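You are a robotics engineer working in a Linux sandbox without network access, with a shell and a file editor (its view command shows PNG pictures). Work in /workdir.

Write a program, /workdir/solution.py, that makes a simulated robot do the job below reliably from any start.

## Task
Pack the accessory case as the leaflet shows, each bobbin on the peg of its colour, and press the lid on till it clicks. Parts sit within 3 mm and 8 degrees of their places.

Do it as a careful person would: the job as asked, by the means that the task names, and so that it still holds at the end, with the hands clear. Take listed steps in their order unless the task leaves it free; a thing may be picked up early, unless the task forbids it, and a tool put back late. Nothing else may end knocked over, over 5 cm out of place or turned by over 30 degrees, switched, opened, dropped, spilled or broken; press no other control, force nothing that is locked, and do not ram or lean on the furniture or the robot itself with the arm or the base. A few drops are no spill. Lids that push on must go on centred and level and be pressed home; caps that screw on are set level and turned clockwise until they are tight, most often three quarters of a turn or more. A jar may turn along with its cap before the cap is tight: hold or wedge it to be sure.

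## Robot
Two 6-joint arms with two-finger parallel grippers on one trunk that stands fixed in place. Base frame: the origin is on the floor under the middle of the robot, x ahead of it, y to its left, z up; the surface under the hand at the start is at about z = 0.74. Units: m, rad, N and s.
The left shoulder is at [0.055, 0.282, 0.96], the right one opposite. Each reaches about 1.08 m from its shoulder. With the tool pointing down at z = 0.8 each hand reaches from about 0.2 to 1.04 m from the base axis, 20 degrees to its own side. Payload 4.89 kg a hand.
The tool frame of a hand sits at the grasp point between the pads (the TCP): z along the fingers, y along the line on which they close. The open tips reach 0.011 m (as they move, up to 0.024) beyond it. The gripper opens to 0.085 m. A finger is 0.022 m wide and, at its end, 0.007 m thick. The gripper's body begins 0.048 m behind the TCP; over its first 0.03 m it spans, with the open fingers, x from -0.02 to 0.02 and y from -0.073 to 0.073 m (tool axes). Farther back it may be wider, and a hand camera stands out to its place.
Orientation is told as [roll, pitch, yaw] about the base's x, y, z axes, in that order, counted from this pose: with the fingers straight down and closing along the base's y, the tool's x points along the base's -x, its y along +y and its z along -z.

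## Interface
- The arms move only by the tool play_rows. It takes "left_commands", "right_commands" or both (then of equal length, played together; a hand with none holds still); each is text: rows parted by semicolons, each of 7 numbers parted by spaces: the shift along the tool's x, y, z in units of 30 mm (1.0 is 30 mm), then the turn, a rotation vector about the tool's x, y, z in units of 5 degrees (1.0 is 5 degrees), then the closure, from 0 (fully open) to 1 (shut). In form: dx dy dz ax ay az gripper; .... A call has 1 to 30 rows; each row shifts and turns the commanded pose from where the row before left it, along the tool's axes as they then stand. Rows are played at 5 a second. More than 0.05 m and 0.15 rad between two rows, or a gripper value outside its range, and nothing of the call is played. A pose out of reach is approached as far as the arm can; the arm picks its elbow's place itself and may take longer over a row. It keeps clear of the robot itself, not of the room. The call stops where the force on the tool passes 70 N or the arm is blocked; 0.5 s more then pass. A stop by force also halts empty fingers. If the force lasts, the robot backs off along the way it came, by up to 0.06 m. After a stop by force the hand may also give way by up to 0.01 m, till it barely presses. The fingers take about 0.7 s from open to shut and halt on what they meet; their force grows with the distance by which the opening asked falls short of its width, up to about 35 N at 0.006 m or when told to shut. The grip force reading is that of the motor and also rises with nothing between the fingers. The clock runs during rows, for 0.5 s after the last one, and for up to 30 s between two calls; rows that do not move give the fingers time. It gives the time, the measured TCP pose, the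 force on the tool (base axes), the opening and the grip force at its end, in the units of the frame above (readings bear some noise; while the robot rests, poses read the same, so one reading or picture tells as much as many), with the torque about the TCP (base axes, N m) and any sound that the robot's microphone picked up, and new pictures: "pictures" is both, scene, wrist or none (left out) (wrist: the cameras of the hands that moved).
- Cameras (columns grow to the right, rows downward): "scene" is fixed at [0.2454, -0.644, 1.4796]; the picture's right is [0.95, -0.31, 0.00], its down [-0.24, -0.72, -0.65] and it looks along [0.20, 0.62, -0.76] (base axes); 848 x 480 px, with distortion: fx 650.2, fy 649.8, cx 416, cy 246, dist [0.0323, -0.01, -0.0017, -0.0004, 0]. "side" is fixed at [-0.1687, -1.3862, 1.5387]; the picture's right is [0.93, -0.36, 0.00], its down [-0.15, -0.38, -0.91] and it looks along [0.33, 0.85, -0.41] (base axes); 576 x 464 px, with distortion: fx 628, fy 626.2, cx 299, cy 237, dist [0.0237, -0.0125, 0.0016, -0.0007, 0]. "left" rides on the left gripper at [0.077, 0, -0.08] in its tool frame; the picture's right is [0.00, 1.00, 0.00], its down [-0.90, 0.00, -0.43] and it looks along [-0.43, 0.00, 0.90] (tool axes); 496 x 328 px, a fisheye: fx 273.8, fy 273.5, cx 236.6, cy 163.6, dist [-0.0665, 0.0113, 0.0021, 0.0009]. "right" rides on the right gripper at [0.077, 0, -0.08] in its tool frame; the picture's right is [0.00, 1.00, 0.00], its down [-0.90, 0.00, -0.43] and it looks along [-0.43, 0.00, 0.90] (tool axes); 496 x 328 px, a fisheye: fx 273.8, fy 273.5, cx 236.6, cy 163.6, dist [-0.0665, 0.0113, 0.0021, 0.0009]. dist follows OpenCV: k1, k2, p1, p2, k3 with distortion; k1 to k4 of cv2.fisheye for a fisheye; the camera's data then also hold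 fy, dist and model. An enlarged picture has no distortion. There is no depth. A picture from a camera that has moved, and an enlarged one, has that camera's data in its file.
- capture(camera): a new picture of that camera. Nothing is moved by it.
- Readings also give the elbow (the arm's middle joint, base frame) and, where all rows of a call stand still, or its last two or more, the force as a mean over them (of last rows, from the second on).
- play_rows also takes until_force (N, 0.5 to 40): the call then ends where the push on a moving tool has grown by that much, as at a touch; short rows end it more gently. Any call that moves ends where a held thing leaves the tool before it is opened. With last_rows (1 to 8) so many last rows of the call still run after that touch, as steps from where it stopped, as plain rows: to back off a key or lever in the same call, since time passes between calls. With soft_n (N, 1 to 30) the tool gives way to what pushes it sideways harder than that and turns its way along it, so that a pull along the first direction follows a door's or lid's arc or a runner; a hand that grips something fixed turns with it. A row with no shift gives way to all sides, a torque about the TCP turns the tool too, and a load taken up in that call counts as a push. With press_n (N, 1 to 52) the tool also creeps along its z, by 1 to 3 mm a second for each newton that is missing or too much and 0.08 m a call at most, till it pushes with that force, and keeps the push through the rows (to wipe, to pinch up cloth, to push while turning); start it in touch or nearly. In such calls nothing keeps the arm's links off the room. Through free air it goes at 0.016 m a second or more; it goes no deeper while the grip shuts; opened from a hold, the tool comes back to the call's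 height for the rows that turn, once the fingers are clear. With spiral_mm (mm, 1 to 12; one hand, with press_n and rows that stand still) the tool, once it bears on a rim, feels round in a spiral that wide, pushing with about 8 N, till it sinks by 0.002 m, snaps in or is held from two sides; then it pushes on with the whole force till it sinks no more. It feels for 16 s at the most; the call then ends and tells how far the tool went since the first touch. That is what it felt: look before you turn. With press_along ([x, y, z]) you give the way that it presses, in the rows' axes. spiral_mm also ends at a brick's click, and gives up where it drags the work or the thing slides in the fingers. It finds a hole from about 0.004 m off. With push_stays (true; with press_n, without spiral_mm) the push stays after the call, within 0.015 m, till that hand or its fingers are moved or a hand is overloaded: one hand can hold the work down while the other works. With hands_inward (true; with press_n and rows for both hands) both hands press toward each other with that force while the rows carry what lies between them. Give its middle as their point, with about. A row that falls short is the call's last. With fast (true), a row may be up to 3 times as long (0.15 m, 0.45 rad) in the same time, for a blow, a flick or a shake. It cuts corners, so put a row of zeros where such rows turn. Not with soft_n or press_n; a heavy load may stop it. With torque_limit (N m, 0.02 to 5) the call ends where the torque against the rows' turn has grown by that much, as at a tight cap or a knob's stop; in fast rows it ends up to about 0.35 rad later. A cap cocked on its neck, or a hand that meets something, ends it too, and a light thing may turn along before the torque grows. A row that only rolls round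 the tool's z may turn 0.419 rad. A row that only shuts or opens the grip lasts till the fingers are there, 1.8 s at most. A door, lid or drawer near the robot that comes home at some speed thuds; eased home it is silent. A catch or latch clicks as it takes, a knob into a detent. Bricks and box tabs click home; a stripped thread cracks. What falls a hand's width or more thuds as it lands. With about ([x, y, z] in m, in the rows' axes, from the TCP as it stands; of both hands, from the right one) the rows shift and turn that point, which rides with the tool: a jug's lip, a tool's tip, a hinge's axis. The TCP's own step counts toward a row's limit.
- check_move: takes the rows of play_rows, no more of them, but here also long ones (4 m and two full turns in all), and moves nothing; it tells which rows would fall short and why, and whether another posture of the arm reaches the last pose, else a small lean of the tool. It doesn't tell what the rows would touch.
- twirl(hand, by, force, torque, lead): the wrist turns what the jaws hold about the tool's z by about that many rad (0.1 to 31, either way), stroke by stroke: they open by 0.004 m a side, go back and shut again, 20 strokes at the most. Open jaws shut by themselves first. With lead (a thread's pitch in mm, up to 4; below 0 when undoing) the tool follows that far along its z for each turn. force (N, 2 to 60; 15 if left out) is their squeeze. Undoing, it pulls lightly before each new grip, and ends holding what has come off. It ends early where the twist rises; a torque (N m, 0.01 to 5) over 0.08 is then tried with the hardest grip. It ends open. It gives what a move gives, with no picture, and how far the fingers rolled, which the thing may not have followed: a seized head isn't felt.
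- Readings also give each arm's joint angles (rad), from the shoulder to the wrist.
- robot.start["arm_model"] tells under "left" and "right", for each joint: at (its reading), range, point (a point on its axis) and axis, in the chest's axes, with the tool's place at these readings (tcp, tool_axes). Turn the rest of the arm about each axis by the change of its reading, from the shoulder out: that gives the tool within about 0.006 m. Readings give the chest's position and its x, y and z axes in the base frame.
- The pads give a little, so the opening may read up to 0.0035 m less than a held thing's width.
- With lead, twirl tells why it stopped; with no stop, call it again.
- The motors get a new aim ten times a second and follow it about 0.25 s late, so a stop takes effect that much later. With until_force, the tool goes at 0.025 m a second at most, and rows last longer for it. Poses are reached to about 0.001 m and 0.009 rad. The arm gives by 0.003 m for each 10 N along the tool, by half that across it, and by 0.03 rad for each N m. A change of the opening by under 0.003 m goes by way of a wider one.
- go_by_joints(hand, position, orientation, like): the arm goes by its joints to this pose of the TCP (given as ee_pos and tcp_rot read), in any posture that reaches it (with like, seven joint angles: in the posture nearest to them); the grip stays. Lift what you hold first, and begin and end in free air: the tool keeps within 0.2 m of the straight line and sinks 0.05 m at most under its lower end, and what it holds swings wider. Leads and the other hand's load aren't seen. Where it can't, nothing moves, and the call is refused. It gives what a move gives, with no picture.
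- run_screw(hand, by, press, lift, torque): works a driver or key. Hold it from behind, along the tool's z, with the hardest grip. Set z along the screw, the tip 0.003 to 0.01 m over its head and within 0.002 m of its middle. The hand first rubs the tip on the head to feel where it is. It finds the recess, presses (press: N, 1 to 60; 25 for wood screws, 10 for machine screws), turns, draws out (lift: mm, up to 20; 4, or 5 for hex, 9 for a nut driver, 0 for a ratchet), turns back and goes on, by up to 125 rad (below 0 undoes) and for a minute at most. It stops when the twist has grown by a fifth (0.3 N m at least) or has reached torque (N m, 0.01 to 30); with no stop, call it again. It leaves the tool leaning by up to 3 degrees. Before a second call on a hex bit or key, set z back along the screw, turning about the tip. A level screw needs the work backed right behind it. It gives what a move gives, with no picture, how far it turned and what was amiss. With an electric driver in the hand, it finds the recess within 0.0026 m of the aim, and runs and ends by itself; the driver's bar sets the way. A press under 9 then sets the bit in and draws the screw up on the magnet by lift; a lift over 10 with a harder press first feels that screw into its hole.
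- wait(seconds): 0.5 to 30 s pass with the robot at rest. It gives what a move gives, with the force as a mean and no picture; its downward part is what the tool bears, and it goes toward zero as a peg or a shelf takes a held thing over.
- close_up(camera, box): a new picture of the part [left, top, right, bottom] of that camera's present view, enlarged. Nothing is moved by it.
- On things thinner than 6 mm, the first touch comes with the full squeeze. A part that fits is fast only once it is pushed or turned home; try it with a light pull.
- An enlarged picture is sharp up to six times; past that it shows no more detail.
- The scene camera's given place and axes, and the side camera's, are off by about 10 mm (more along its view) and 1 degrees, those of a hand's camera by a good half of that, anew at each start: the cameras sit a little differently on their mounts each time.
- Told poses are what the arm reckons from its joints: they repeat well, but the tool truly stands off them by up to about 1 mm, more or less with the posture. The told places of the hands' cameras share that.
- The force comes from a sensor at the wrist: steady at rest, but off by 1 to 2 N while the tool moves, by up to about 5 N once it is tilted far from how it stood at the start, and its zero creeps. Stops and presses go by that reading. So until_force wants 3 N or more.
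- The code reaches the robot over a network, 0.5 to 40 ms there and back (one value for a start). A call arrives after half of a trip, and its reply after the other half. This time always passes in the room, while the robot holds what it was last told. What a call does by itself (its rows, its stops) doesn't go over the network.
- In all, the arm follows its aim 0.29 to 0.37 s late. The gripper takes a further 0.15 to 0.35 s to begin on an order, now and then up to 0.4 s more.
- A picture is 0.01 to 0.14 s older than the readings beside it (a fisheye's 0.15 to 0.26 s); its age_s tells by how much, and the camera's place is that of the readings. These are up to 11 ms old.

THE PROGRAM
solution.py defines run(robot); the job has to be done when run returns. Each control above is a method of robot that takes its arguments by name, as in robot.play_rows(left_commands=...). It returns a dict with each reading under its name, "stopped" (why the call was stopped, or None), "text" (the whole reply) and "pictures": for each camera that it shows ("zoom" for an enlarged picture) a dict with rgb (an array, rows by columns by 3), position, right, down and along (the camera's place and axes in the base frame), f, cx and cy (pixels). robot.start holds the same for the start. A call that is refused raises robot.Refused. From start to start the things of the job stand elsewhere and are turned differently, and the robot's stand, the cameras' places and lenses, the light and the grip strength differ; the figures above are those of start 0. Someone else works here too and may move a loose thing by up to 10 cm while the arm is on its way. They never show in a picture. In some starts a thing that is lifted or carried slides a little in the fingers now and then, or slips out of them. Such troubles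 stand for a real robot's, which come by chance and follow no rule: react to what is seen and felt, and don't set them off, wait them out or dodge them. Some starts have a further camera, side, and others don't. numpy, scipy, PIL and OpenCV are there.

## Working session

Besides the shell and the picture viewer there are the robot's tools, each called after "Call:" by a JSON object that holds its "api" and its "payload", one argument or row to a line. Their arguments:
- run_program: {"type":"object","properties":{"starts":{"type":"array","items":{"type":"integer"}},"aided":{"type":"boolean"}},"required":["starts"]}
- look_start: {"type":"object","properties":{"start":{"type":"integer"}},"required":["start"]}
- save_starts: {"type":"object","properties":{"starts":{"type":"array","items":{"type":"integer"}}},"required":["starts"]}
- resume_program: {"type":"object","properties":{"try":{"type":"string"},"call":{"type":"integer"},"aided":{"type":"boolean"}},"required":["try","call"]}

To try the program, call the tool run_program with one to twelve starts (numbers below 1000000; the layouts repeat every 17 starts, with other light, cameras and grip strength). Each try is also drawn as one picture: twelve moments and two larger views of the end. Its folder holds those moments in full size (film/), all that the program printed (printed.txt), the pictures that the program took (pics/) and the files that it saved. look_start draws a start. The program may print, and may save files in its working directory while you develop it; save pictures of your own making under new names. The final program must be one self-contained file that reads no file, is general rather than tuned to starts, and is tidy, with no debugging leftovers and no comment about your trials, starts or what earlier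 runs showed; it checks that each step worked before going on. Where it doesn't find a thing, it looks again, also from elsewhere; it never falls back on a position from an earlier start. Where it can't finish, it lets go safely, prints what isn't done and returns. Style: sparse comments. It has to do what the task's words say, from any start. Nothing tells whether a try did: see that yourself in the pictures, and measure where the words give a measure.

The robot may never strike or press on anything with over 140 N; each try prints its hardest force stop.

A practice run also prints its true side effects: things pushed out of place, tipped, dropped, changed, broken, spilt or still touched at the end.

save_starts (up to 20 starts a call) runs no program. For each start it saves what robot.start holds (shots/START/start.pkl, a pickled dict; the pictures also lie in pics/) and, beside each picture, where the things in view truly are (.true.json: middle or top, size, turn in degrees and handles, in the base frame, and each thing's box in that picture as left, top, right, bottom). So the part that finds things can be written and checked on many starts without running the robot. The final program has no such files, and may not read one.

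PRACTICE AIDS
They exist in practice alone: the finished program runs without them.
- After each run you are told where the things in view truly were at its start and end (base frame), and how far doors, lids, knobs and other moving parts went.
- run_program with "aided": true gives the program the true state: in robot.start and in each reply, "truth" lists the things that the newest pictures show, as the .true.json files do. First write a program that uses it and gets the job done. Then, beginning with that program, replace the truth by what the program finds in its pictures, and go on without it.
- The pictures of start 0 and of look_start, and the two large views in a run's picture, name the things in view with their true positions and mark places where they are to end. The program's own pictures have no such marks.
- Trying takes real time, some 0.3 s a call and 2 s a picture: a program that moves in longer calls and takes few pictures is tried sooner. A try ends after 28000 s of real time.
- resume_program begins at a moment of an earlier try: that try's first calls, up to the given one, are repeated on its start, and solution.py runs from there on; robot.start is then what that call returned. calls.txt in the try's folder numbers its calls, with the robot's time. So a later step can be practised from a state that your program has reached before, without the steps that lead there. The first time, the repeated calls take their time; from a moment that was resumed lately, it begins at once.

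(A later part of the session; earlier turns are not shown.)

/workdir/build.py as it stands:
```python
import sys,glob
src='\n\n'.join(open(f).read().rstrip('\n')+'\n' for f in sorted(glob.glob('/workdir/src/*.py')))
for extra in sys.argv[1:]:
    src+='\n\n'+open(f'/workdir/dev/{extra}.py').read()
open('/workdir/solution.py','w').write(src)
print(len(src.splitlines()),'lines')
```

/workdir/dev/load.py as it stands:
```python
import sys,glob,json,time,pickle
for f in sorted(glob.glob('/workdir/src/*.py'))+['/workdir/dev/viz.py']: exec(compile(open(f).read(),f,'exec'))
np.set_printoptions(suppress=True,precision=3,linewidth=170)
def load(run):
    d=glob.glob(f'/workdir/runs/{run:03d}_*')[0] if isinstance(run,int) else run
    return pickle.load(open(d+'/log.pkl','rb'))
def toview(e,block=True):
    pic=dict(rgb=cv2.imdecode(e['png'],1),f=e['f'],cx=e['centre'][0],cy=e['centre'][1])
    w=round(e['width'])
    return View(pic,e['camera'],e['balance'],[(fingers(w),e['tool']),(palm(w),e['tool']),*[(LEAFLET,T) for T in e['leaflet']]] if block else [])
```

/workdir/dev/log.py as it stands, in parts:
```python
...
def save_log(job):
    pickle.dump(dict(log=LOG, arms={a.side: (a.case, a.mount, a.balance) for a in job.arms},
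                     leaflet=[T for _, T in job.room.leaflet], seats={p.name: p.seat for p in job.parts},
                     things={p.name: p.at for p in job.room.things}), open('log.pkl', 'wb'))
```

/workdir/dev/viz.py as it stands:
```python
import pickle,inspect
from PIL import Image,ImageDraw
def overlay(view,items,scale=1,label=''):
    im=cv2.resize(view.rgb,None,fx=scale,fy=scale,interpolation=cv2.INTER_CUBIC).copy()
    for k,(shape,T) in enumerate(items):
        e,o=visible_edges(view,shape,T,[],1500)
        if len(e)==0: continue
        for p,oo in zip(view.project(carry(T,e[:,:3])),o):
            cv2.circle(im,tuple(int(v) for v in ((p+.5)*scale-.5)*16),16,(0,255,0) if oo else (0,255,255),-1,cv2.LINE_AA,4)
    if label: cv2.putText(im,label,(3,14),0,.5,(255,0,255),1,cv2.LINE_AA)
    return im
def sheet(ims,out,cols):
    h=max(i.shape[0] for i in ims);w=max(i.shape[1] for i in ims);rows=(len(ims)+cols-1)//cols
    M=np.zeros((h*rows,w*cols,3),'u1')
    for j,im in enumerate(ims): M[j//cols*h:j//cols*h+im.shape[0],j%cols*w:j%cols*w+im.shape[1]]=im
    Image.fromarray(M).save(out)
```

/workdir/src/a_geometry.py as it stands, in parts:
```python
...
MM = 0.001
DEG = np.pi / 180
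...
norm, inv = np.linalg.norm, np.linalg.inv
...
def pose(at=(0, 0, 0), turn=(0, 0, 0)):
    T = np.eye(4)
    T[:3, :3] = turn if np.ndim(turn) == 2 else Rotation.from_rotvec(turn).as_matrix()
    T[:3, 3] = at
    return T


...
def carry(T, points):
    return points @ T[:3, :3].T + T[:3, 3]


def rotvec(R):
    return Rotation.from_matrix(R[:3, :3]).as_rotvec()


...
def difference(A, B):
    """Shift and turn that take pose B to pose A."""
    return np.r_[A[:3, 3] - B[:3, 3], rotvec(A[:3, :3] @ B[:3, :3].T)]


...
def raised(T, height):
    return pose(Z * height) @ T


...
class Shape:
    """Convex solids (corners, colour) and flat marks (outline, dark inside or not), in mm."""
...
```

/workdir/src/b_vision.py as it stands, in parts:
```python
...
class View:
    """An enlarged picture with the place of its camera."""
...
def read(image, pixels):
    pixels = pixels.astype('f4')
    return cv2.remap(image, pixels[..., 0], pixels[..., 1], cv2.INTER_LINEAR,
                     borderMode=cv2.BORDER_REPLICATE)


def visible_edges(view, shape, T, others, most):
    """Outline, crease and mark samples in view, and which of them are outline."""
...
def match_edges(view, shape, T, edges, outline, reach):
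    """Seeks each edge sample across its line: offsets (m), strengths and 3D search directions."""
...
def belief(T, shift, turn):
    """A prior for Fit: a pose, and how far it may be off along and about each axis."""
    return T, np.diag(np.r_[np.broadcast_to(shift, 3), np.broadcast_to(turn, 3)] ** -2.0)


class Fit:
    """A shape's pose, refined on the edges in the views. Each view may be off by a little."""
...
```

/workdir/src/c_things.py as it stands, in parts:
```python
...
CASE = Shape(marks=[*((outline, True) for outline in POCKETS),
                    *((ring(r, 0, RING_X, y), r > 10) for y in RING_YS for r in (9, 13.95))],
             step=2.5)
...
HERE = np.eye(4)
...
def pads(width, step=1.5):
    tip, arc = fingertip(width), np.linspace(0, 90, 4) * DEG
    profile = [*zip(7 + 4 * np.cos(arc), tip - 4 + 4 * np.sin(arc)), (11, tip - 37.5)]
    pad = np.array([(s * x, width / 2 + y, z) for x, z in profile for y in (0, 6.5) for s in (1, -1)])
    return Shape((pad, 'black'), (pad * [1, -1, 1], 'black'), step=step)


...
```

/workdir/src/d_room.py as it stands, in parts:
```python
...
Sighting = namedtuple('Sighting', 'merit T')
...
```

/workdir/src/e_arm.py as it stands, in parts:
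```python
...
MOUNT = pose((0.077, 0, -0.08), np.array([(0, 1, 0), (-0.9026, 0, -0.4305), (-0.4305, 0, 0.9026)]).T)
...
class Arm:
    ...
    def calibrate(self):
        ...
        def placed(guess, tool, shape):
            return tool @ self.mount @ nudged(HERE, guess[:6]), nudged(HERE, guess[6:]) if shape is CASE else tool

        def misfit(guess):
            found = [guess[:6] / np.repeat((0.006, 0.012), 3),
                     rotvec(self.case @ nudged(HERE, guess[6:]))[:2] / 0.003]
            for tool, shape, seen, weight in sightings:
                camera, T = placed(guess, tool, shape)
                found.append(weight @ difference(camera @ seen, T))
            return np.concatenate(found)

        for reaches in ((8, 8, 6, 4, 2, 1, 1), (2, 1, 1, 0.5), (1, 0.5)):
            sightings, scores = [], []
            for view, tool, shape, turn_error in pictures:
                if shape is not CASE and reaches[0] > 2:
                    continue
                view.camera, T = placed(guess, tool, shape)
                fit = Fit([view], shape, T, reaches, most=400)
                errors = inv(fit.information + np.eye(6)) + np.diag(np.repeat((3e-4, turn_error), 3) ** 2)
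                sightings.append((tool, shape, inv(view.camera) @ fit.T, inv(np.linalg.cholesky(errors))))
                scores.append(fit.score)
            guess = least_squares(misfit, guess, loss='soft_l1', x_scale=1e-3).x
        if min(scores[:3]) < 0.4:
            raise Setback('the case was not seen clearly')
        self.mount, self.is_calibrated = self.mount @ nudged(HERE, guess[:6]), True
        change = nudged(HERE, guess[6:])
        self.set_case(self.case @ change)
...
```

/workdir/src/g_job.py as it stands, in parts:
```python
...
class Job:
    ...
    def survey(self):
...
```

View /workdir/view/a.png

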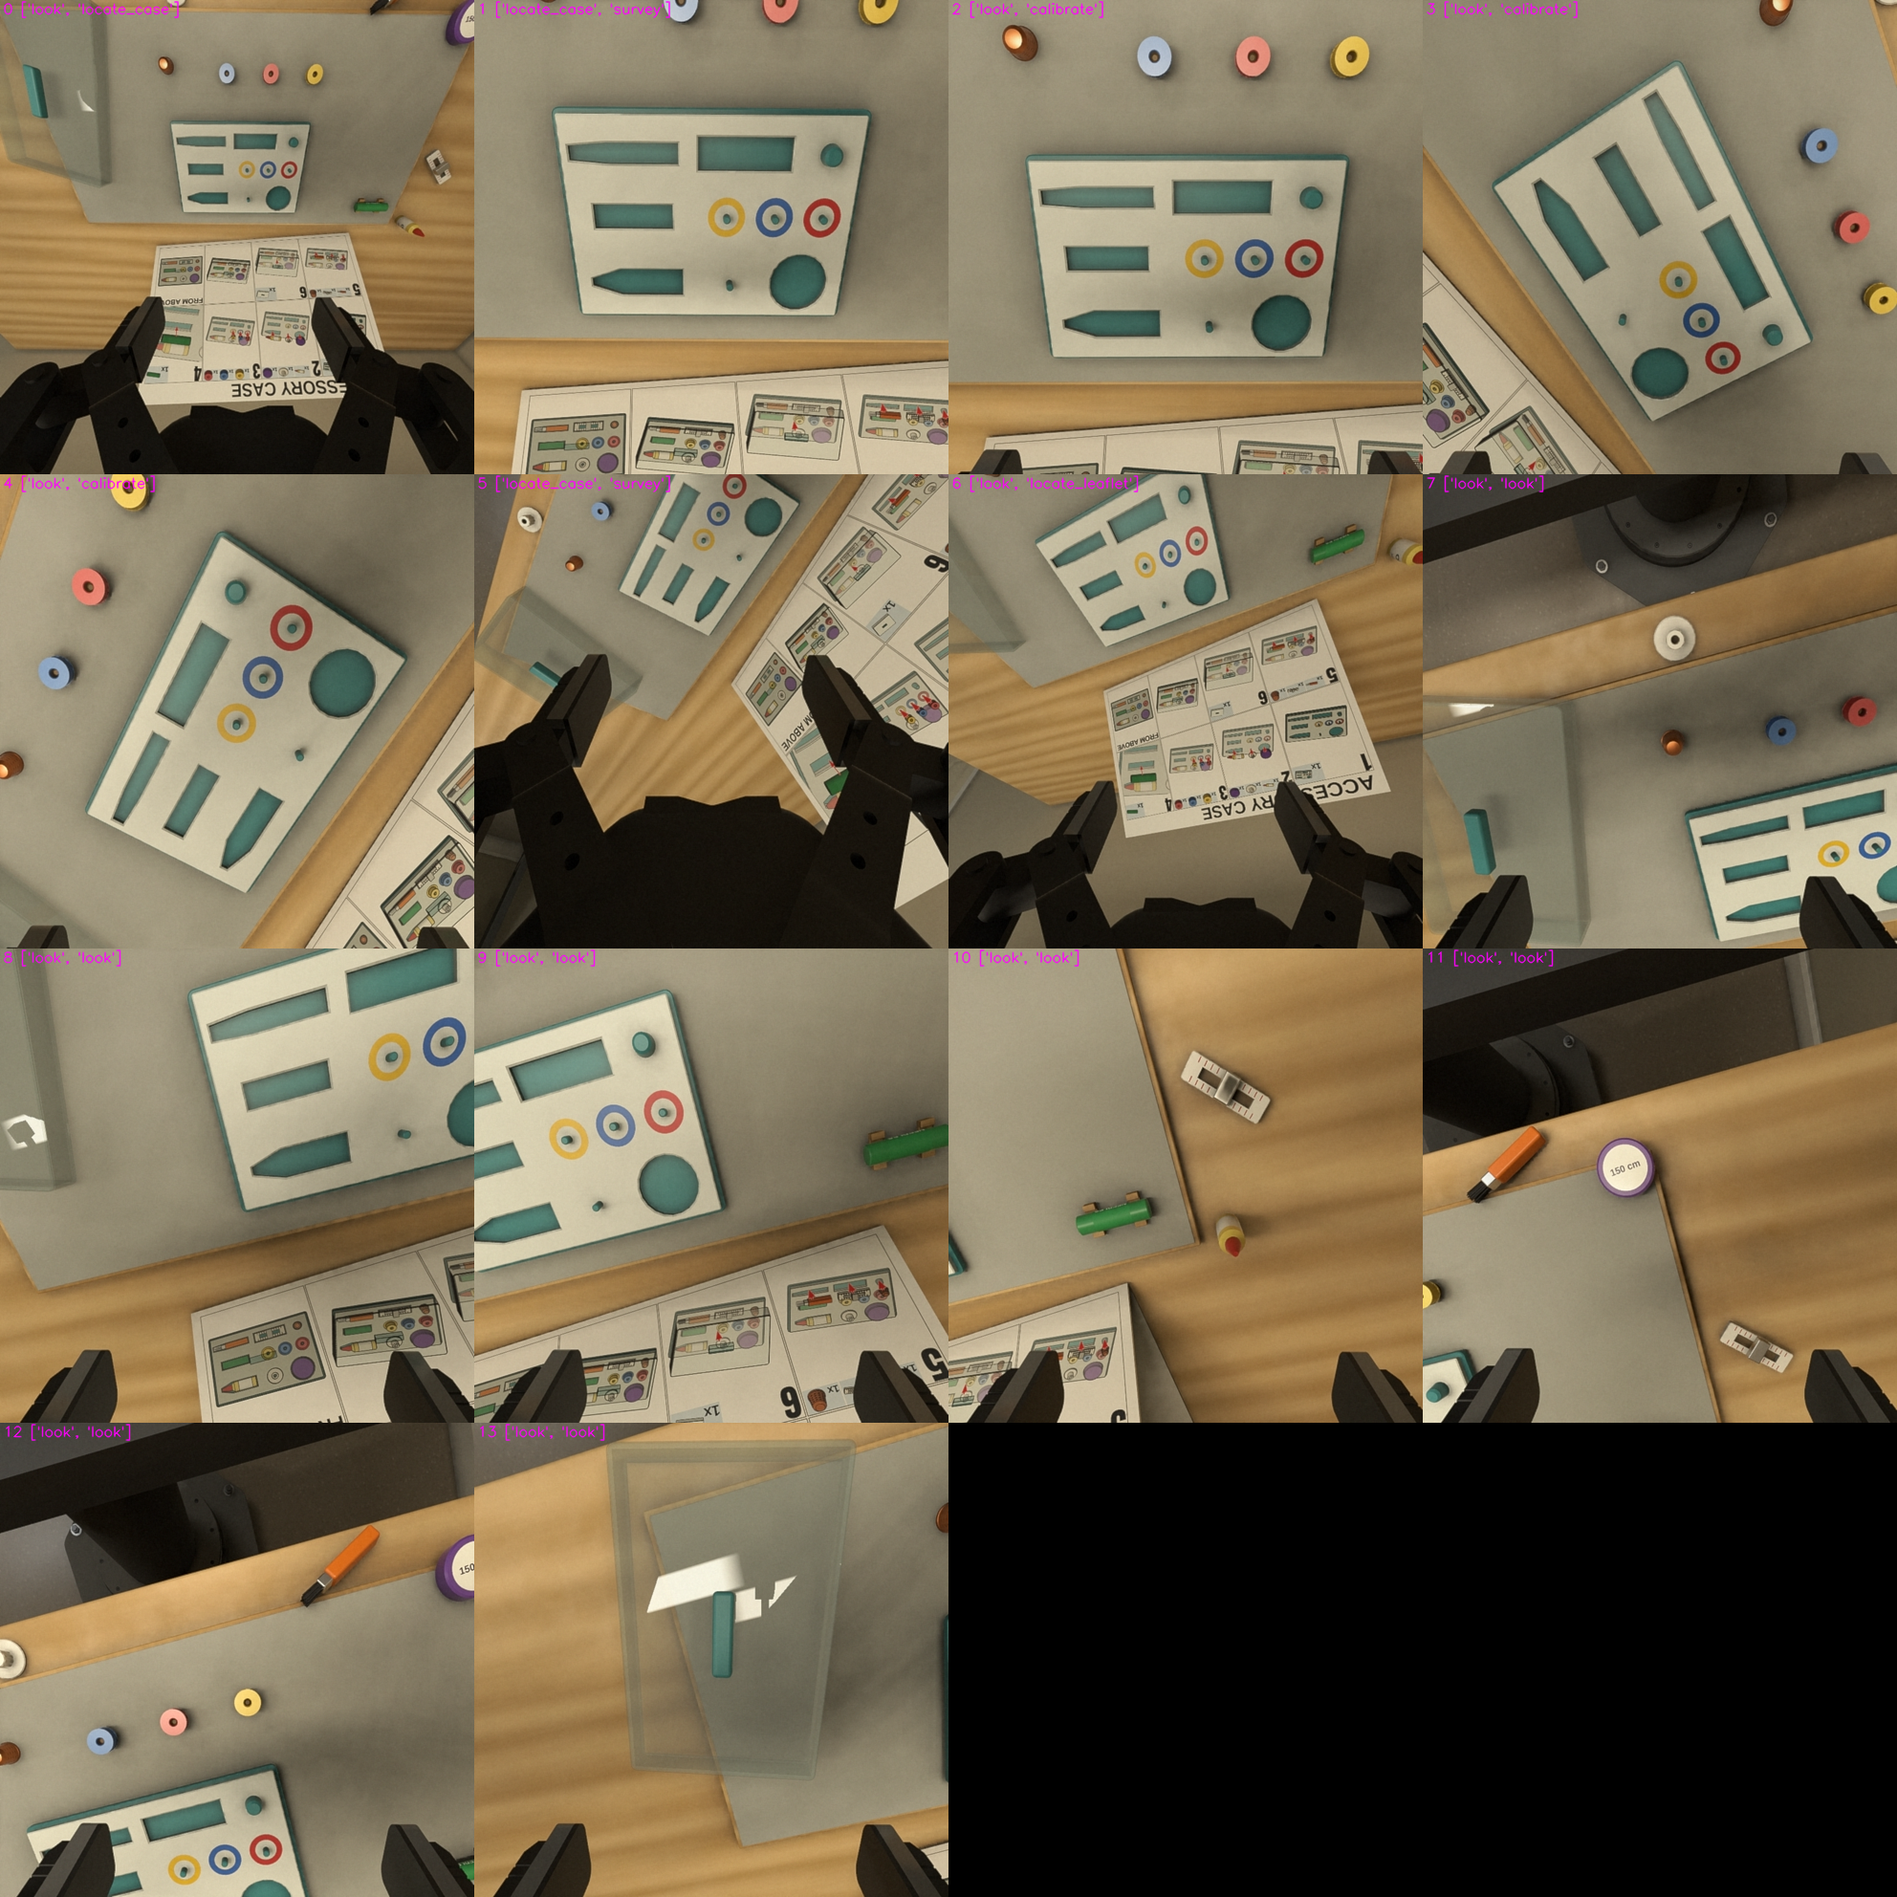

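```bash
cd /workdir && python - <<'E'
exec(open('/workdir/dev/load.py').read())
D=load(5);case,mount,bal=D['arms']['left'];print(bal)
true=pose((.47,.005,.768))
ims=[]
for i in (1,2,3,4,5,6,7,8,9,12):
    e=D['log'][i];v=toview(e);tool=e['case']@e['tool']
    v.camera=inv(case)@tool@mount;v.balance=bal
    f=Fit([v],CASE,HERE,(4,2,1,1,.5),most=600)
    print(i,difference(f.T,HERE)*1e3,f.score,norm(v.eye))
    if i in(2,9): ims.append(overlay(v,[(CASE,f.T)],2))
e=D['log'][5];v=toview(e,False);v.camera=mount
f=Fit([v],pads(85),HERE,(2,1,1,.5),prior=belief(HERE,.01,1e-3));print(difference(f.T,HERE)*1e3,f.score)
ims.append(overlay(v,[(pads(85),HERE)],4)[500:1492,500:1492])
sheet(ims,'view/a.png',3)
E
cat runs/005_start0/pics/00[5-9]_zoom.json; echo; cat runs/005_start0/pics/000_left.json; echo; cat shots/13/pics/000_left.json; echo; cat shots/13/pics/000_scene.json
```

```text
[0.911 0.964 1.157]
1 [0. 0. 0. 0. 0. 0.] 0.0 0.4035745578868153
2 [ 0.134 -0.01   0.354 -1.559  4.748 -0.021] 0.9996916350470157 0.36973192429432855
3 [-0.087 -0.021  0.191 -3.925  5.844 -0.341] 0.9949769830786311 0.37034960581129156
4 [-0.097  0.034  0.134  1.946  4.168  0.111] 0.9894075961752318 0.37037702601782535
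5 [-0.231  0.125  0.477 -5.35   7.33  -0.756] 0.9956590245314468 0.37037702601782535
6 [ 2.469 -1.522  1.141 -6.313  7.96  -0.297] 0.9975963119647152 0.39780705813696443
7 [-0.398  0.227  0.083  2.532  0.782  1.954] 0.9755751864278946 0.39105647728832377
8 [-0.548 -0.434 -0.061  4.675  0.087  0.449] 0.9933553691557182 0.31801611770901866
9 [ 0.564 -0.265 -0.265  1.113 -3.075  0.097] 0.9973261985533856 0.32848094423231516
12 [-1.104  0.953 -0.163  4.327  0.384  1.792] 0.9638458887377629 0.36257098778365715
[ 0.038 -0.044 -0.044 -0.016 -0.002  0.032] 0.5086986200141016
{"position": [0.3787, -0.0002, 1.1524], "right": [0.0016, 1.0, -0.002], "down": [0.8142, -0.0, 0.5805], "along": [0.5805, -0.0025, -0.8142], "f": 227.3, "cx": 246.9, "cy": 273.7, "age_s": 0.225}{"position": [0.3787, -0.0002, 1.1524], "right": [0.0016, 1.0, -0.002], "down": [0.8142, -0.0001, 0.5805], "along": [0.5805, -0.0025, -0.8142], "f": 514.8, "cx": 238.4, "cy": 445.6, "age_s": 0.212}
{"position": [0.4518, 0.2707, 1.1046], "right": [-0.0008, 1.0, -0.0006], "down": [0.9027, 0.001, 0.4305], "along": [0.4305, -0.0002, -0.9027], "f": 273.8, "cx": 236.6, "cy": 163.6, "fy": 273.5, "dist": [-0.0665, 0.0113, 0.0021, 0.0009], "model": "fisheye", "age_s": 0.209}
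{"position": [0.5605, 0.3085, 1.0746], "right": [0.0005, 1.0, 0.0022], "down": [0.9028, -0.0014, 0.43], "along": [0.43, 0.0017, -0.9028], "f": 273.8, "cx": 236.6, "cy": 163.6, "fy": 273.5, "dist": [-0.0665, 0.0113, 0.0021, 0.0009], "model": "fisheye", "age_s": 0.23}
{"position": [0.2674, -0.706, 1.4538], "right": [0.9538, -0.3004, 0.0], "down": [-0.2082, -0.6611, -0.7208], "along": [0.2165, 0.6875, -0.6932], "f": 650.2, "cx": 416.0, "cy": 246.0, "fy": 649.8, "dist": [0.0323, -0.01, -0.0017, -0.0004, 0], "model": "radial", "age_s": 0.042}
```

View /workdir/view/a.png

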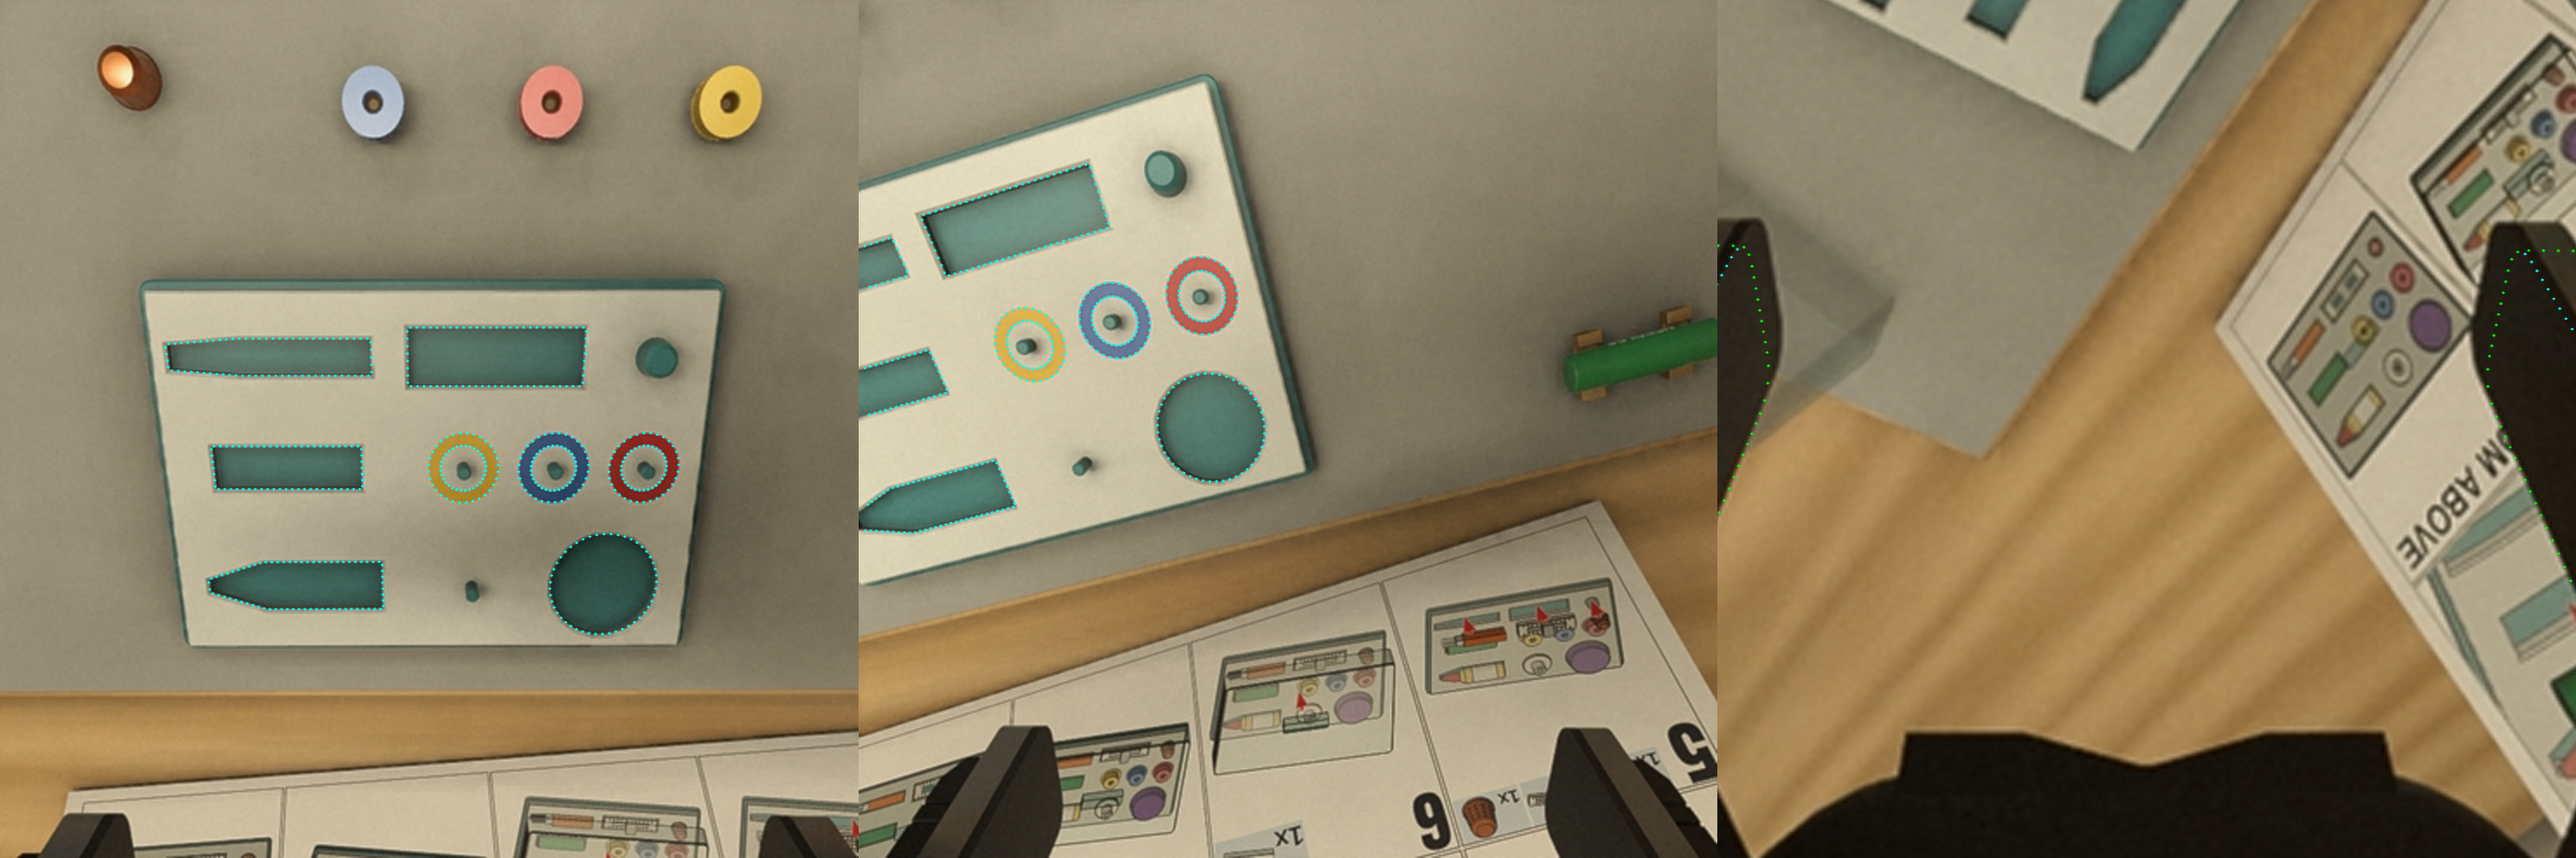

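```bash
cd /workdir && python - <<'E'
exec(open('/workdir/dev/load.py').read())
D=load(5);case,mount,bal=D['arms']['left']
e=D['log'][5];v=toview(e,False);v.camera=mount
for reaches in ((8,6,4,2,1,1,.5),(4,3,2,1,1,.5)):
    f=Fit([v],pads(85),HERE,reaches,prior=belief(HERE,(.002,.002,.01),3e-3),most=400);print(difference(f.T,HERE)*1e3,f.score)
ims=[overlay(v,[(pads(85),f.T)],4)[600:1300,300:1700]]
sheet(ims,'view/a.png',3)
# border offsets
def border(a,b,z): return Shape(marks=[(np.array([(a,-b,z),(a,b,z),(-a,b,z),(-a,-b,z)]),False)],step=2.5)
NOM=MOUNT
def told(p): return pose(p['position'],Rotation.from_matrix(np.stack([p['right'],p['down'],p['along']],1)).as_matrix())
L3=pickle.load(open('runs/003_start13/log.pkl','rb'));he,Tc=pickle.load(open('dev/cal_left.pkl','rb'))
B=border(71.8,106.8,0)
for e in L3:
    if e['tag'] not in('case','casepart'): continue
    v=View(e['pic'],inv(Tc)@told(e['pic'])@he,np.ones(3))
    f=Fit([v],CASE,HERE,(2,1,1,.5),most=600)
    ed,o=visible_edges(v,B,f.T,[],900)
    off,st,ac,pts=match_edges(v,B,f.T,ed,o,1.5*MM)
    out=[]
    for k,s in((0,1),(0,-1),(1,1),(1,-1)):
        m=(np.abs(ed[:,3+k])<.1)&(ed[:,k]*s>0)&(st>.03)
        out.append('%5.2f'%(np.median(off[m]*np.sign(ac[m,k]*s))*1e3) if m.sum()>5 else '  -  ')
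    print(e['tag'],out,v.eye*1e3,difference(f.T,HERE)*1e3)
E
```

```text
[-0.025 -0.103  6.256  0.697 -0.309 -0.914] 0.7250342695426754
[-0.018 -0.097  6.226  0.621 -0.34  -0.844] 0.7266835203328386
case ['-0.74', '-0.18', '-0.74', '-0.79'] [-89.823  -0.648 245.144] [ 0.161  0.018  0.026  0.336 -0.222  0.449]
case ['-0.46', '-0.51', '-0.74', '-0.87'] [-22.909  -0.282 259.669] [-0.01  -0.055  0.052 -1.841  7.408 -0.272]
case ['-0.73', '-0.48', '-0.49', '-0.73'] [-62.892  63.298 245.569] [-0.181  0.224  0.169  2.063  0.266  1.252]
case ['-0.58', '-0.69', '-0.40', '-0.76'] [ -0.258  89.051 245.144] [ 0.064  0.11  -0.079  0.179  0.435 -0.538]
case ['-0.70', '-0.74', ' 0.06', '-0.50'] [ -1.237 167.087 200.537] [-0.416 -0.219 -0.453  0.332 -0.771  0.178]
case ['-0.72', '-0.31', '-0.77', '-0.53'] [-63.277 -62.981 245.664] [ 0.046 -0.035  0.167  0.892  0.751  0.219]
case ['-0.66', '-0.68', '-0.71', '-0.58'] [ -0.939 -88.514 245.501] [-0.2   -0.069  0.245  0.994  0.495  0.135]
case ['-0.29', '-0.69', '-0.71', '-0.56'] [ 69.401 -43.422 245.323] [ 0.01   0.017  0.032 -0.956 -2.459  0.03 ]
case [' 0.24', ' 0.58', '-0.71', '-0.55'] [-200.555   -1.322  168.406] [ 0.377 -0.172 -0.266  0.667 -1.044  1.519]
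case ['-0.46', '-0.71', '-0.80', '-0.66'] [ -0.025 -22.885 258.858] [ 0.331 -0.12   0.132 -1.635  2.919 -0.791]
casepart ['  -  ', '-0.05', '  -  ', '-0.08'] [-79.843 -71.329 187.974] [ 0.226 -0.097 -0.594  0.768 -7.587  0.319]
casepart ['-0.50', '  -  ', '  -  ', '-0.25'] [  0.649 -70.103 186.943] [ 0.145 -0.054 -0.438 -2.092 -4.298  0.394]
casepart ['  -  ', '-0.18', '  -  ', '  -  '] [-80.168  -0.525 186.952] [ 0.292  0.017 -0.29   2.516 -4.102  0.782]
casepart ['-0.42', '  -  ', '  -  ', '  -  '] [  0.732   0.202 186.823] [ 0.181 -0.1   -0.14   2.572  5.598  1.119]
casepart ['  -  ', '-0.25', '-0.43', '  -  '] [-80.199  69.38  185.533] [ 0.059 -0.094 -0.26   2.243 -0.891  0.945]
casepart ['-0.55', '  -  ', '-0.46', '  -  '] [  0.207  68.798 187.107] [ 0.049 -0.433 -0.367  4.564 -0.128  1.2  ]
```

View /workdir/view/a.png

```text
read_image /workdir/view/a.png failed: ret.returncode=1, ret.stderr=b'convert: the picture is 4200x700 pixels; each side may be at most 4096\n'
```

```bash
cd /workdir && python - <<'E'
p='/workdir/src/e_arm.py';s=open(p).read()
s=s.replace("""        for reaches in ((8, 8, 6, 4, 2, 1, 1), (2, 1, 1, 0.5), (1, 0.5)):
            sightings, scores = [], []
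            for view, tool, shape, turn_error in pictures:
                if shape is not CASE and reaches[0] > 2:
                    continue
                view.camera, T = placed(guess, tool, shape)
                fit = Fit([view], shape, T, reaches, most=400)
""","""        for stage in range(3):
            sightings, scores = [], []
            for view, tool, shape, turn_error in pictures[:4 if stage else 3]:
                view.camera, T = placed(guess, tool, shape)
                if shape is CASE:
                    fit = Fit([view], shape, T, (2, 1, 0.5) if stage else (8, 8, 6, 4, 2, 1, 1), most=400)
                else:
                    fit = max((Fit([view], shape, raised(T, dz * MM), (4, 3, 2, 1, 1, 0.5), most=400,
                                   prior=belief(T, (0.002, 0.002, 0.01), 0.01)) for dz in (-8, 0, 8)),
                              key=lambda fit: fit.score)
""")
open(p,'w').write(s)
E
cat > dev/survey_only.py <<'E'
def run(robot):
    job = Job(robot)
    job.find = lambda part: None
    globals()['sight'] = lambda *a, **k: Sighting(0, None)
    try:
        job.survey()
        arm = job.arm
        print('t', arm.reply['t'], 'case', arm.case[:3, 3] * 1e3, rotvec(arm.case) * 1e3, 'mount', difference(arm.mount, MOUNT) * 1e3)
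        L = arm.case @ job.room.leaflet[0][1]
        print('leaflet', carry(L, np.array([.095, 0, 0])) * 1e3, rotvec(L)[2] / DEG - 90)
    except Exception:
        print(traceback.format_exc())
    save_log(job)
E
python build.py log survey_only
```

```text
1313 lines
```

Call:
{"api": "run_program", "payload": {
  "starts": [17,18,19,20,21,22]
}}

```text
start 17: the program ran to its end; ended at 90 s after 72 calls; force stops 0; side effects: none; picture: runs/006_start17/film.png
truly, at the start (base frame, m): plastic bobbin middle [0.34, 0.045, 0.767], turned -90.0 degrees; plastic bobbin middle [0.34, -0.015, 0.767], turned -90.0 degrees; plastic bobbin middle [0.34, 0.105, 0.767], turned -90.0 degrees; spool stopper middle [0.257, -0.079, 0.748], turned -125.0 degrees; copper thimble middle [0.331, -0.099, 0.763], turned -48.0 degrees; tape measure middle [0.286, 0.292, 0.761], turned 95.0 degrees; oil dropper middle [0.566, 0.341, 0.776], turned 41.0 degrees; needle tube middle [0.53, 0.255, 0.765], turned 150.0 degrees; buttonhole slide middle [0.463, 0.362, 0.748], turned 47.0 degrees; cleaning brush middle [0.259, 0.199, 0.754], turned -61.0 degrees; case lid middle [0.365, -0.268, 0.775], turned -15.0 degrees; accessory leaflet middle [0.709, 0.04, 0.873], turned -85.0 degrees; accessory case middle [0.47, 0.005, 0.767], turned -90.0 degrees; accessory board middle [0.425, 0.005, 0.753], turned -90.0 degrees
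truly, at the end (base frame, m): plastic bobbin middle [0.34, 0.045, 0.767], turned -90.0 degrees; plastic bobbin middle [0.34, -0.015, 0.767], turned -90.0 degrees; plastic bobbin middle [0.34, 0.105, 0.767], turned -90.0 degrees; spool stopper middle [0.257, -0.079, 0.748], turned -125.0 degrees; copper thimble middle [0.331, -0.099, 0.763], turned -48.0 degrees; tape measure middle [0.286, 0.292, 0.761], turned 95.0 degrees; oil dropper middle [0.566, 0.341, 0.776], turned 41.0 degrees; needle tube middle [0.53, 0.255, 0.765], turned 150.0 degrees; buttonhole slide middle [0.463, 0.362, 0.748], turned 47.0 degrees; cleaning brush middle [0.259, 0.199, 0.754], turned -61.0 degrees; case lid middle [0.365, -0.268, 0.775], turned -15.0 degrees; accessory case middle [0.47, 0.005, 0.767], turned -90.0 degrees; accessory board middle [0.425, 0.005, 0.753], turned -90.0 degrees; accessory leaflet middle [0.709, 0.04, 0.873], turned -85.0 degrees
Traceback (most recent call last):
  File "solution.py", line 1306, in run
    job.survey()
    ~~~~~~~~~~^^
  File "solution.py", line 1255, in survey
    self.parts = packing_list(ring_colours(self.locate_case()))
                                           ~~~~~~~~~~~~~~~~^^
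  File "solution.py", line 1240, in locate_case
    raise Setback('the case was not found')
<run_path>.Setback: the case was not found

start 18: the program ran to its end; ended at 52 s after 40 calls; force stops 0; side effects: none; picture: runs/006_start18/film.png
truly, at the start (base frame, m): plastic bobbin middle [0.44, 0.095, 0.767], turned -90.0 degrees; plastic bobbin middle [0.44, 0.035, 0.767], turned -90.0 degrees; plastic bobbin middle [0.44, 0.155, 0.767], turned -90.0 degrees; spool stopper middle [0.61, 0.22, 0.761], turned -21.0 degrees; copper thimble middle [0.464, 0.407, 0.75], turned 136.0 degrees; tape measure middle [0.403, 0.399, 0.748], turned 4.0 degrees; oil dropper middle [0.461, 0.217, 0.789], turned -29.0 degrees; needle tube middle [0.63, 0.305, 0.765], turned 160.0 degrees; buttonhole slide middle [0.396, 0.257, 0.761], turned 28.0 degrees; cleaning brush middle [0.515, 0.346, 0.76], turned -90.0 degrees; case lid middle [0.546, -0.207, 0.777], turned -105.0 degrees; accessory case middle [0.57, 0.055, 0.767], turned -90.0 degrees; accessory board middle [0.525, 0.055, 0.753], turned -90.0 degrees; accessory leaflet middle [0.826, -0.026, 0.873], turned -94.0 degrees
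truly, at the end (base frame, m): plastic bobbin middle [0.44, 0.095, 0.767], turned -90.0 degrees; plastic bobbin middle [0.44, 0.035, 0.767], turned -90.0 degrees; plastic bobbin middle [0.44, 0.155, 0.767], turned -90.0 degrees; spool stopper middle [0.61, 0.22, 0.761], turned -21.0 degrees; copper thimble middle [0.464, 0.407, 0.75], turned 136.0 degrees; tape measure middle [0.403, 0.399, 0.748], turned 4.0 degrees; oil dropper middle [0.461, 0.217, 0.789], turned -29.0 degrees; needle tube middle [0.63, 0.305, 0.765], turned 160.0 degrees; buttonhole slide middle [0.396, 0.257, 0.761], turned 28.0 degrees; cleaning brush middle [0.515, 0.346, 0.76], turned -90.0 degrees; case lid middle [0.546, -0.207, 0.777], turned -105.0 degrees; accessory case middle [0.57, 0.055, 0.767], turned -90.0 degrees; accessory board middle [0.525, 0.055, 0.753], turned -90.0 degrees; accessory leaflet middle [0.826, -0.026, 0.873], turned -94.0 degrees
t 51.7 case [570.19  56.18 768.17] [-0.54  0.65  1.62] mount [-6.17 -0.58  6.34  2.53 -0.98  3.88]
leaflet [827.6  -24.51 740.09] -94.47690687786765

start 19: the program ran to its end; ended at 52 s after 40 calls; force stops 0; side effects: none; picture: runs/006_start19/film.png
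truly, at the start (base frame, m): plastic bobbin middle [0.49, 0.095, 0.767], turned -90.0 degrees; plastic bobbin middle [0.49, 0.035, 0.767], turned -90.0 degrees; plastic bobbin middle [0.49, 0.155, 0.767], turned -90.0 degrees; spool stopper middle [0.436, -0.095, 0.761], turned 77.0 degrees; copper thimble middle [0.772, 0.061, 0.748], turned -94.0 degrees; tape measure middle [0.623, 0.344, 0.761], turned 136.0 degrees; oil dropper middle [0.59, 0.404, 0.776], turned 172.0 degrees; needle tube middle [0.68, 0.305, 0.765], turned 166.0 degrees; buttonhole slide middle [0.408, 0.11, 0.748], turned -95.0 degrees; cleaning brush middle [0.679, 0.215, 0.76], turned 143.0 degrees; case lid middle [0.59, -0.167, 0.777], turned 0.0 degrees; accessory case middle [0.62, 0.055, 0.767], turned -90.0 degrees; accessory board middle [0.575, 0.055, 0.753], turned -90.0 degrees; accessory leaflet middle [0.871, -0.022, 0.873], turned -96.0 degrees
truly, at the end (base frame, m): plastic bobbin middle [0.49, 0.095, 0.767], turned -90.0 degrees; plastic bobbin middle [0.49, 0.035, 0.767], turned -90.0 degrees; plastic bobbin middle [0.49, 0.155, 0.767], turned -90.0 degrees; spool stopper middle [0.436, -0.095, 0.761], turned 77.0 degrees; copper thimble middle [0.772, 0.061, 0.748], turned -94.0 degrees; tape measure middle [0.623, 0.344, 0.761], turned 136.0 degrees; oil dropper middle [0.59, 0.404, 0.776], turned 172.0 degrees; needle tube middle [0.68, 0.305, 0.765], turned 166.0 degrees; buttonhole slide middle [0.408, 0.11, 0.748], turned -95.0 degrees; cleaning brush middle [0.679, 0.215, 0.76], turned 143.0 degrees; case lid middle [0.59, -0.167, 0.777], turned 0.0 degrees; accessory case middle [0.62, 0.055, 0.767], turned -90.0 degrees; accessory board middle [0.575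, 0.055, 0.753], turned -90.0 degrees; accessory leaflet middle [0.871, -0.022, 0.873], turned -96.0 degrees
t 52.4 case [620.98  55.99 770.68] [-1.24 -0.55 -6.41] mount [  8.68   3.71 -16.3   17.52  -0.9    2.11]
leaflet [872.54 -22.1  742.95] -96.2422191693171

start 20: the program ran to its end; ended at 90 s after 72 calls; force stops 0; side effects: none; picture: runs/006_start20/film.png
truly, at the start (base frame, m): plastic bobbin middle [0.34, 0.045, 0.767], turned -90.0 degrees; plastic bobbin middle [0.34, -0.015, 0.767], turned -90.0 degrees; plastic bobbin middle [0.34, 0.105, 0.767], turned -90.0 degrees; spool stopper middle [0.297, -0.11, 0.761], turned -86.0 degrees; copper thimble middle [0.25, 0.068, 0.75], turned -90.0 degrees; tape measure middle [0.306, 0.262, 0.761], turned -64.0 degrees; oil dropper middle [0.614, 0.27, 0.776], turned -98.0 degrees; needle tube middle [0.53, 0.255, 0.765], turned 146.0 degrees; buttonhole slide middle [0.342, 0.358, 0.748], turned 91.0 degrees; cleaning brush middle [0.371, -0.055, 0.76], turned 92.0 degrees; case lid middle [0.424, -0.292, 0.777], turned -149.0 degrees; accessory case middle [0.47, 0.005, 0.767], turned -90.0 degrees; accessory leaflet middle [0.742, 0.054, 0.873], turned -91.0 degrees; accessory board middle [0.425, 0.005, 0.753], turned -90.0 degrees
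truly, at the end (base frame, m): plastic bobbin middle [0.34, 0.045, 0.767], turned -90.0 degrees; plastic bobbin middle [0.34, -0.015, 0.767], turned -90.0 degrees; plastic bobbin middle [0.34, 0.105, 0.767], turned -90.0 degrees; spool stopper middle [0.297, -0.11, 0.761], turned -86.0 degrees; copper thimble middle [0.25, 0.068, 0.75], turned -90.0 degrees; tape measure middle [0.306, 0.262, 0.761], turned -64.0 degrees; oil dropper middle [0.614, 0.27, 0.776], turned -98.0 degrees; needle tube middle [0.53, 0.255, 0.765], turned 146.0 degrees; buttonhole slide middle [0.342, 0.358, 0.748], turned 91.0 degrees; cleaning brush middle [0.371, -0.055, 0.76], turned 92.0 degrees; case lid middle [0.424, -0.292, 0.777], turned -149.0 degrees; accessory case middle [0.47, 0.005, 0.767], turned -90.0 degrees; accessory board middle [0.425, 0.005, 0.753], turned -90.0 degrees; accessory leaflet middle [0.742, 0.054, 0.873], turned -91.0 degrees
Traceback (most recent call last):
  File "solution.py", line 1306, in run
    job.survey()
    ~~~~~~~~~~^^
  File "solution.py", line 1255, in survey
    self.parts = packing_list(ring_colours(self.locate_case()))
                                           ~~~~~~~~~~~~~~~~^^
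  File "solution.py", line 1240, in locate_case
    raise Setback('the case was not found')
<run_path>.Setback: the case was not found

start 21: the program ran to its end; ended at 51 s after 40 calls; force stops 0; side effects: none; picture: runs/006_start21/film.png
truly, at the start (base frame, m): plastic bobbin middle [0.39, -0.055, 0.767], turned -90.0 degrees; plastic bobbin middle [0.39, -0.115, 0.767], turned -90.0 degrees; plastic bobbin middle [0.39, 0.005, 0.767], turned -90.0 degrees; spool stopper middle [0.468, 0.151, 0.761], turned -14.0 degrees; copper thimble middle [0.347, -0.101, 0.763], turned -109.0 degrees; tape measure middle [0.545, 0.251, 0.748], turned 8.0 degrees; oil dropper middle [0.345, 0.019, 0.789], turned 84.0 degrees; needle tube middle [0.58, 0.155, 0.765], turned 139.0 degrees; buttonhole slide middle [0.433, 0.232, 0.757], turned -97.0 degrees; cleaning brush middle [0.365, 0.195, 0.76], turned -128.0 degrees; case lid middle [0.435, -0.341, 0.777], turned -171.0 degrees; accessory leaflet middle [0.785, -0.116, 0.873], turned -92.0 degrees; accessory case middle [0.52, -0.095, 0.767], turned -90.0 degrees; accessory board middle [0.475, -0.095, 0.753], turned -90.0 degrees
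truly, at the end (base frame, m): plastic bobbin middle [0.39, -0.055, 0.767], turned -90.0 degrees; plastic bobbin middle [0.39, -0.115, 0.767], turned -90.0 degrees; plastic bobbin middle [0.39, 0.005, 0.767], turned -90.0 degrees; spool stopper middle [0.468, 0.151, 0.761], turned -14.0 degrees; copper thimble middle [0.347, -0.101, 0.763], turned -109.0 degrees; tape measure middle [0.545, 0.251, 0.748], turned 8.0 degrees; oil dropper middle [0.345, 0.019, 0.789], turned 84.0 degrees; needle tube middle [0.58, 0.155, 0.765], turned 139.0 degrees; buttonhole slide middle [0.433, 0.232, 0.757], turned -97.0 degrees; cleaning brush middle [0.365, 0.195, 0.76], turned -128.0 degrees; case lid middle [0.435, -0.341, 0.777], turned -171.0 degrees; accessory board middle [0.475, -0.095, 0.753], turned -90.0 degrees; accessory case middle [0.52, -0.095, 0.767], turned -90.0 degrees
t 50.7 case [519.37 -94.34 767.56] [ 0.25  0.81 -3.24] mount [ 5.57 -1.91 -8.48 -0.05 -6.31 -1.61]
leaflet [ 785.25 -114.85  739.38] -92.09332979482741

start 22: the program ran to its end; ended at 52 s after 40 calls; force stops 0; side effects: none; picture: runs/006_start22/film.png
truly, at the start (base frame, m): plastic bobbin middle [0.54, -0.005, 0.767], turned -90.0 degrees; plastic bobbin middle [0.54, -0.065, 0.767], turned -90.0 degrees; plastic bobbin middle [0.54, 0.055, 0.767], turned -90.0 degrees; spool stopper middle [0.493, -0.125, 0.761], turned 18.0 degrees; copper thimble middle [0.451, 0.249, 0.75], turned 44.0 degrees; tape measure middle [0.645, 0.301, 0.748], turned 90.0 degrees; oil dropper middle [0.715, 0.284, 0.776], turned -167.0 degrees; needle tube middle [0.73, 0.205, 0.765], turned 121.0 degrees; buttonhole slide middle [0.554, 0.234, 0.761], turned 146.0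 degrees; cleaning brush middle [0.518, 0.125, 0.76], turned 172.0 degrees; case lid middle [0.555, -0.284, 0.777], turned -175.0 degrees; accessory board middle [0.625, -0.045, 0.753], turned -90.0 degrees; accessory case middle [0.67, -0.045, 0.767], turned -90.0 degrees
truly, at the end (base frame, m): plastic bobbin middle [0.54, -0.005, 0.767], turned -90.0 degrees; plastic bobbin middle [0.54, -0.065, 0.767], turned -90.0 degrees; plastic bobbin middle [0.54, 0.055, 0.767], turned -90.0 degrees; spool stopper middle [0.493, -0.125, 0.761], turned 18.0 degrees; copper thimble middle [0.451, 0.249, 0.75], turned 44.0 degrees; tape measure middle [0.645, 0.301, 0.748], turned 90.0 degrees; oil dropper middle [0.715, 0.284, 0.776], turned -167.0 degrees; needle tube middle [0.73, 0.205, 0.765], turned 121.0 degrees; buttonhole slide middle [0.554, 0.234, 0.761], turned 146.0 degrees; cleaning brush middle [0.518, 0.125, 0.76], turned 172.0 degrees; case lid middle [0.555, -0.284, 0.777], turned -175.0 degrees; accessory board middle [0.625, -0.045, 0.753], turned -90.0 degrees; accessory case middle [0.67, -0.045, 0.767], turned -90.0 degrees
t 52.4 case [671.04 -44.92 768.84] [ 0.14  0.37 -0.49] mount [-1.22 -3.01 -1.29 10.51  8.16  4.32]
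leaflet [938.31 -24.11 740.78] -80.13619596568559
```

```bash
cd /workdir && python - <<'E'
exec(open('/workdir/dev/load.py').read())
ims=[]
for r in ('006_start17','006_start20','006_start19'):
    D=load('runs/'+r)
    print([e['by'][1:3] for e in D['log'][:8]])
    ims+=[overlay(toview(e),[(CASE,HERE)] if i in(2,3,4) else [],1,f"{r} {i}") for i,e in enumerate(D['log'][:6]) if i!=3]
sheet([cv2.resize(i,(400,400)) for i in ims],'view/a.png',5)
E
```

```text
[['look', 'locate_case'], ['locate_case', 'survey'], ['look', 'calibrate'], ['look', 'calibrate'], ['look', 'calibrate'], ['locate_case', 'survey'], ['look', 'locate_case'], ['locate_case', 'survey']]
[['look', 'locate_case'], ['locate_case', 'survey'], ['look', 'calibrate'], ['look', 'calibrate'], ['look', 'calibrate'], ['locate_case', 'survey'], ['look', 'locate_case'], ['locate_case', 'survey']]
[['look', 'locate_case'], ['locate_case', 'survey'], ['look', 'calibrate'], ['look', 'calibrate'], ['look', 'calibrate'], ['locate_case', 'survey'], ['look', 'locate_leaflet'], ['look', 'look']]
```

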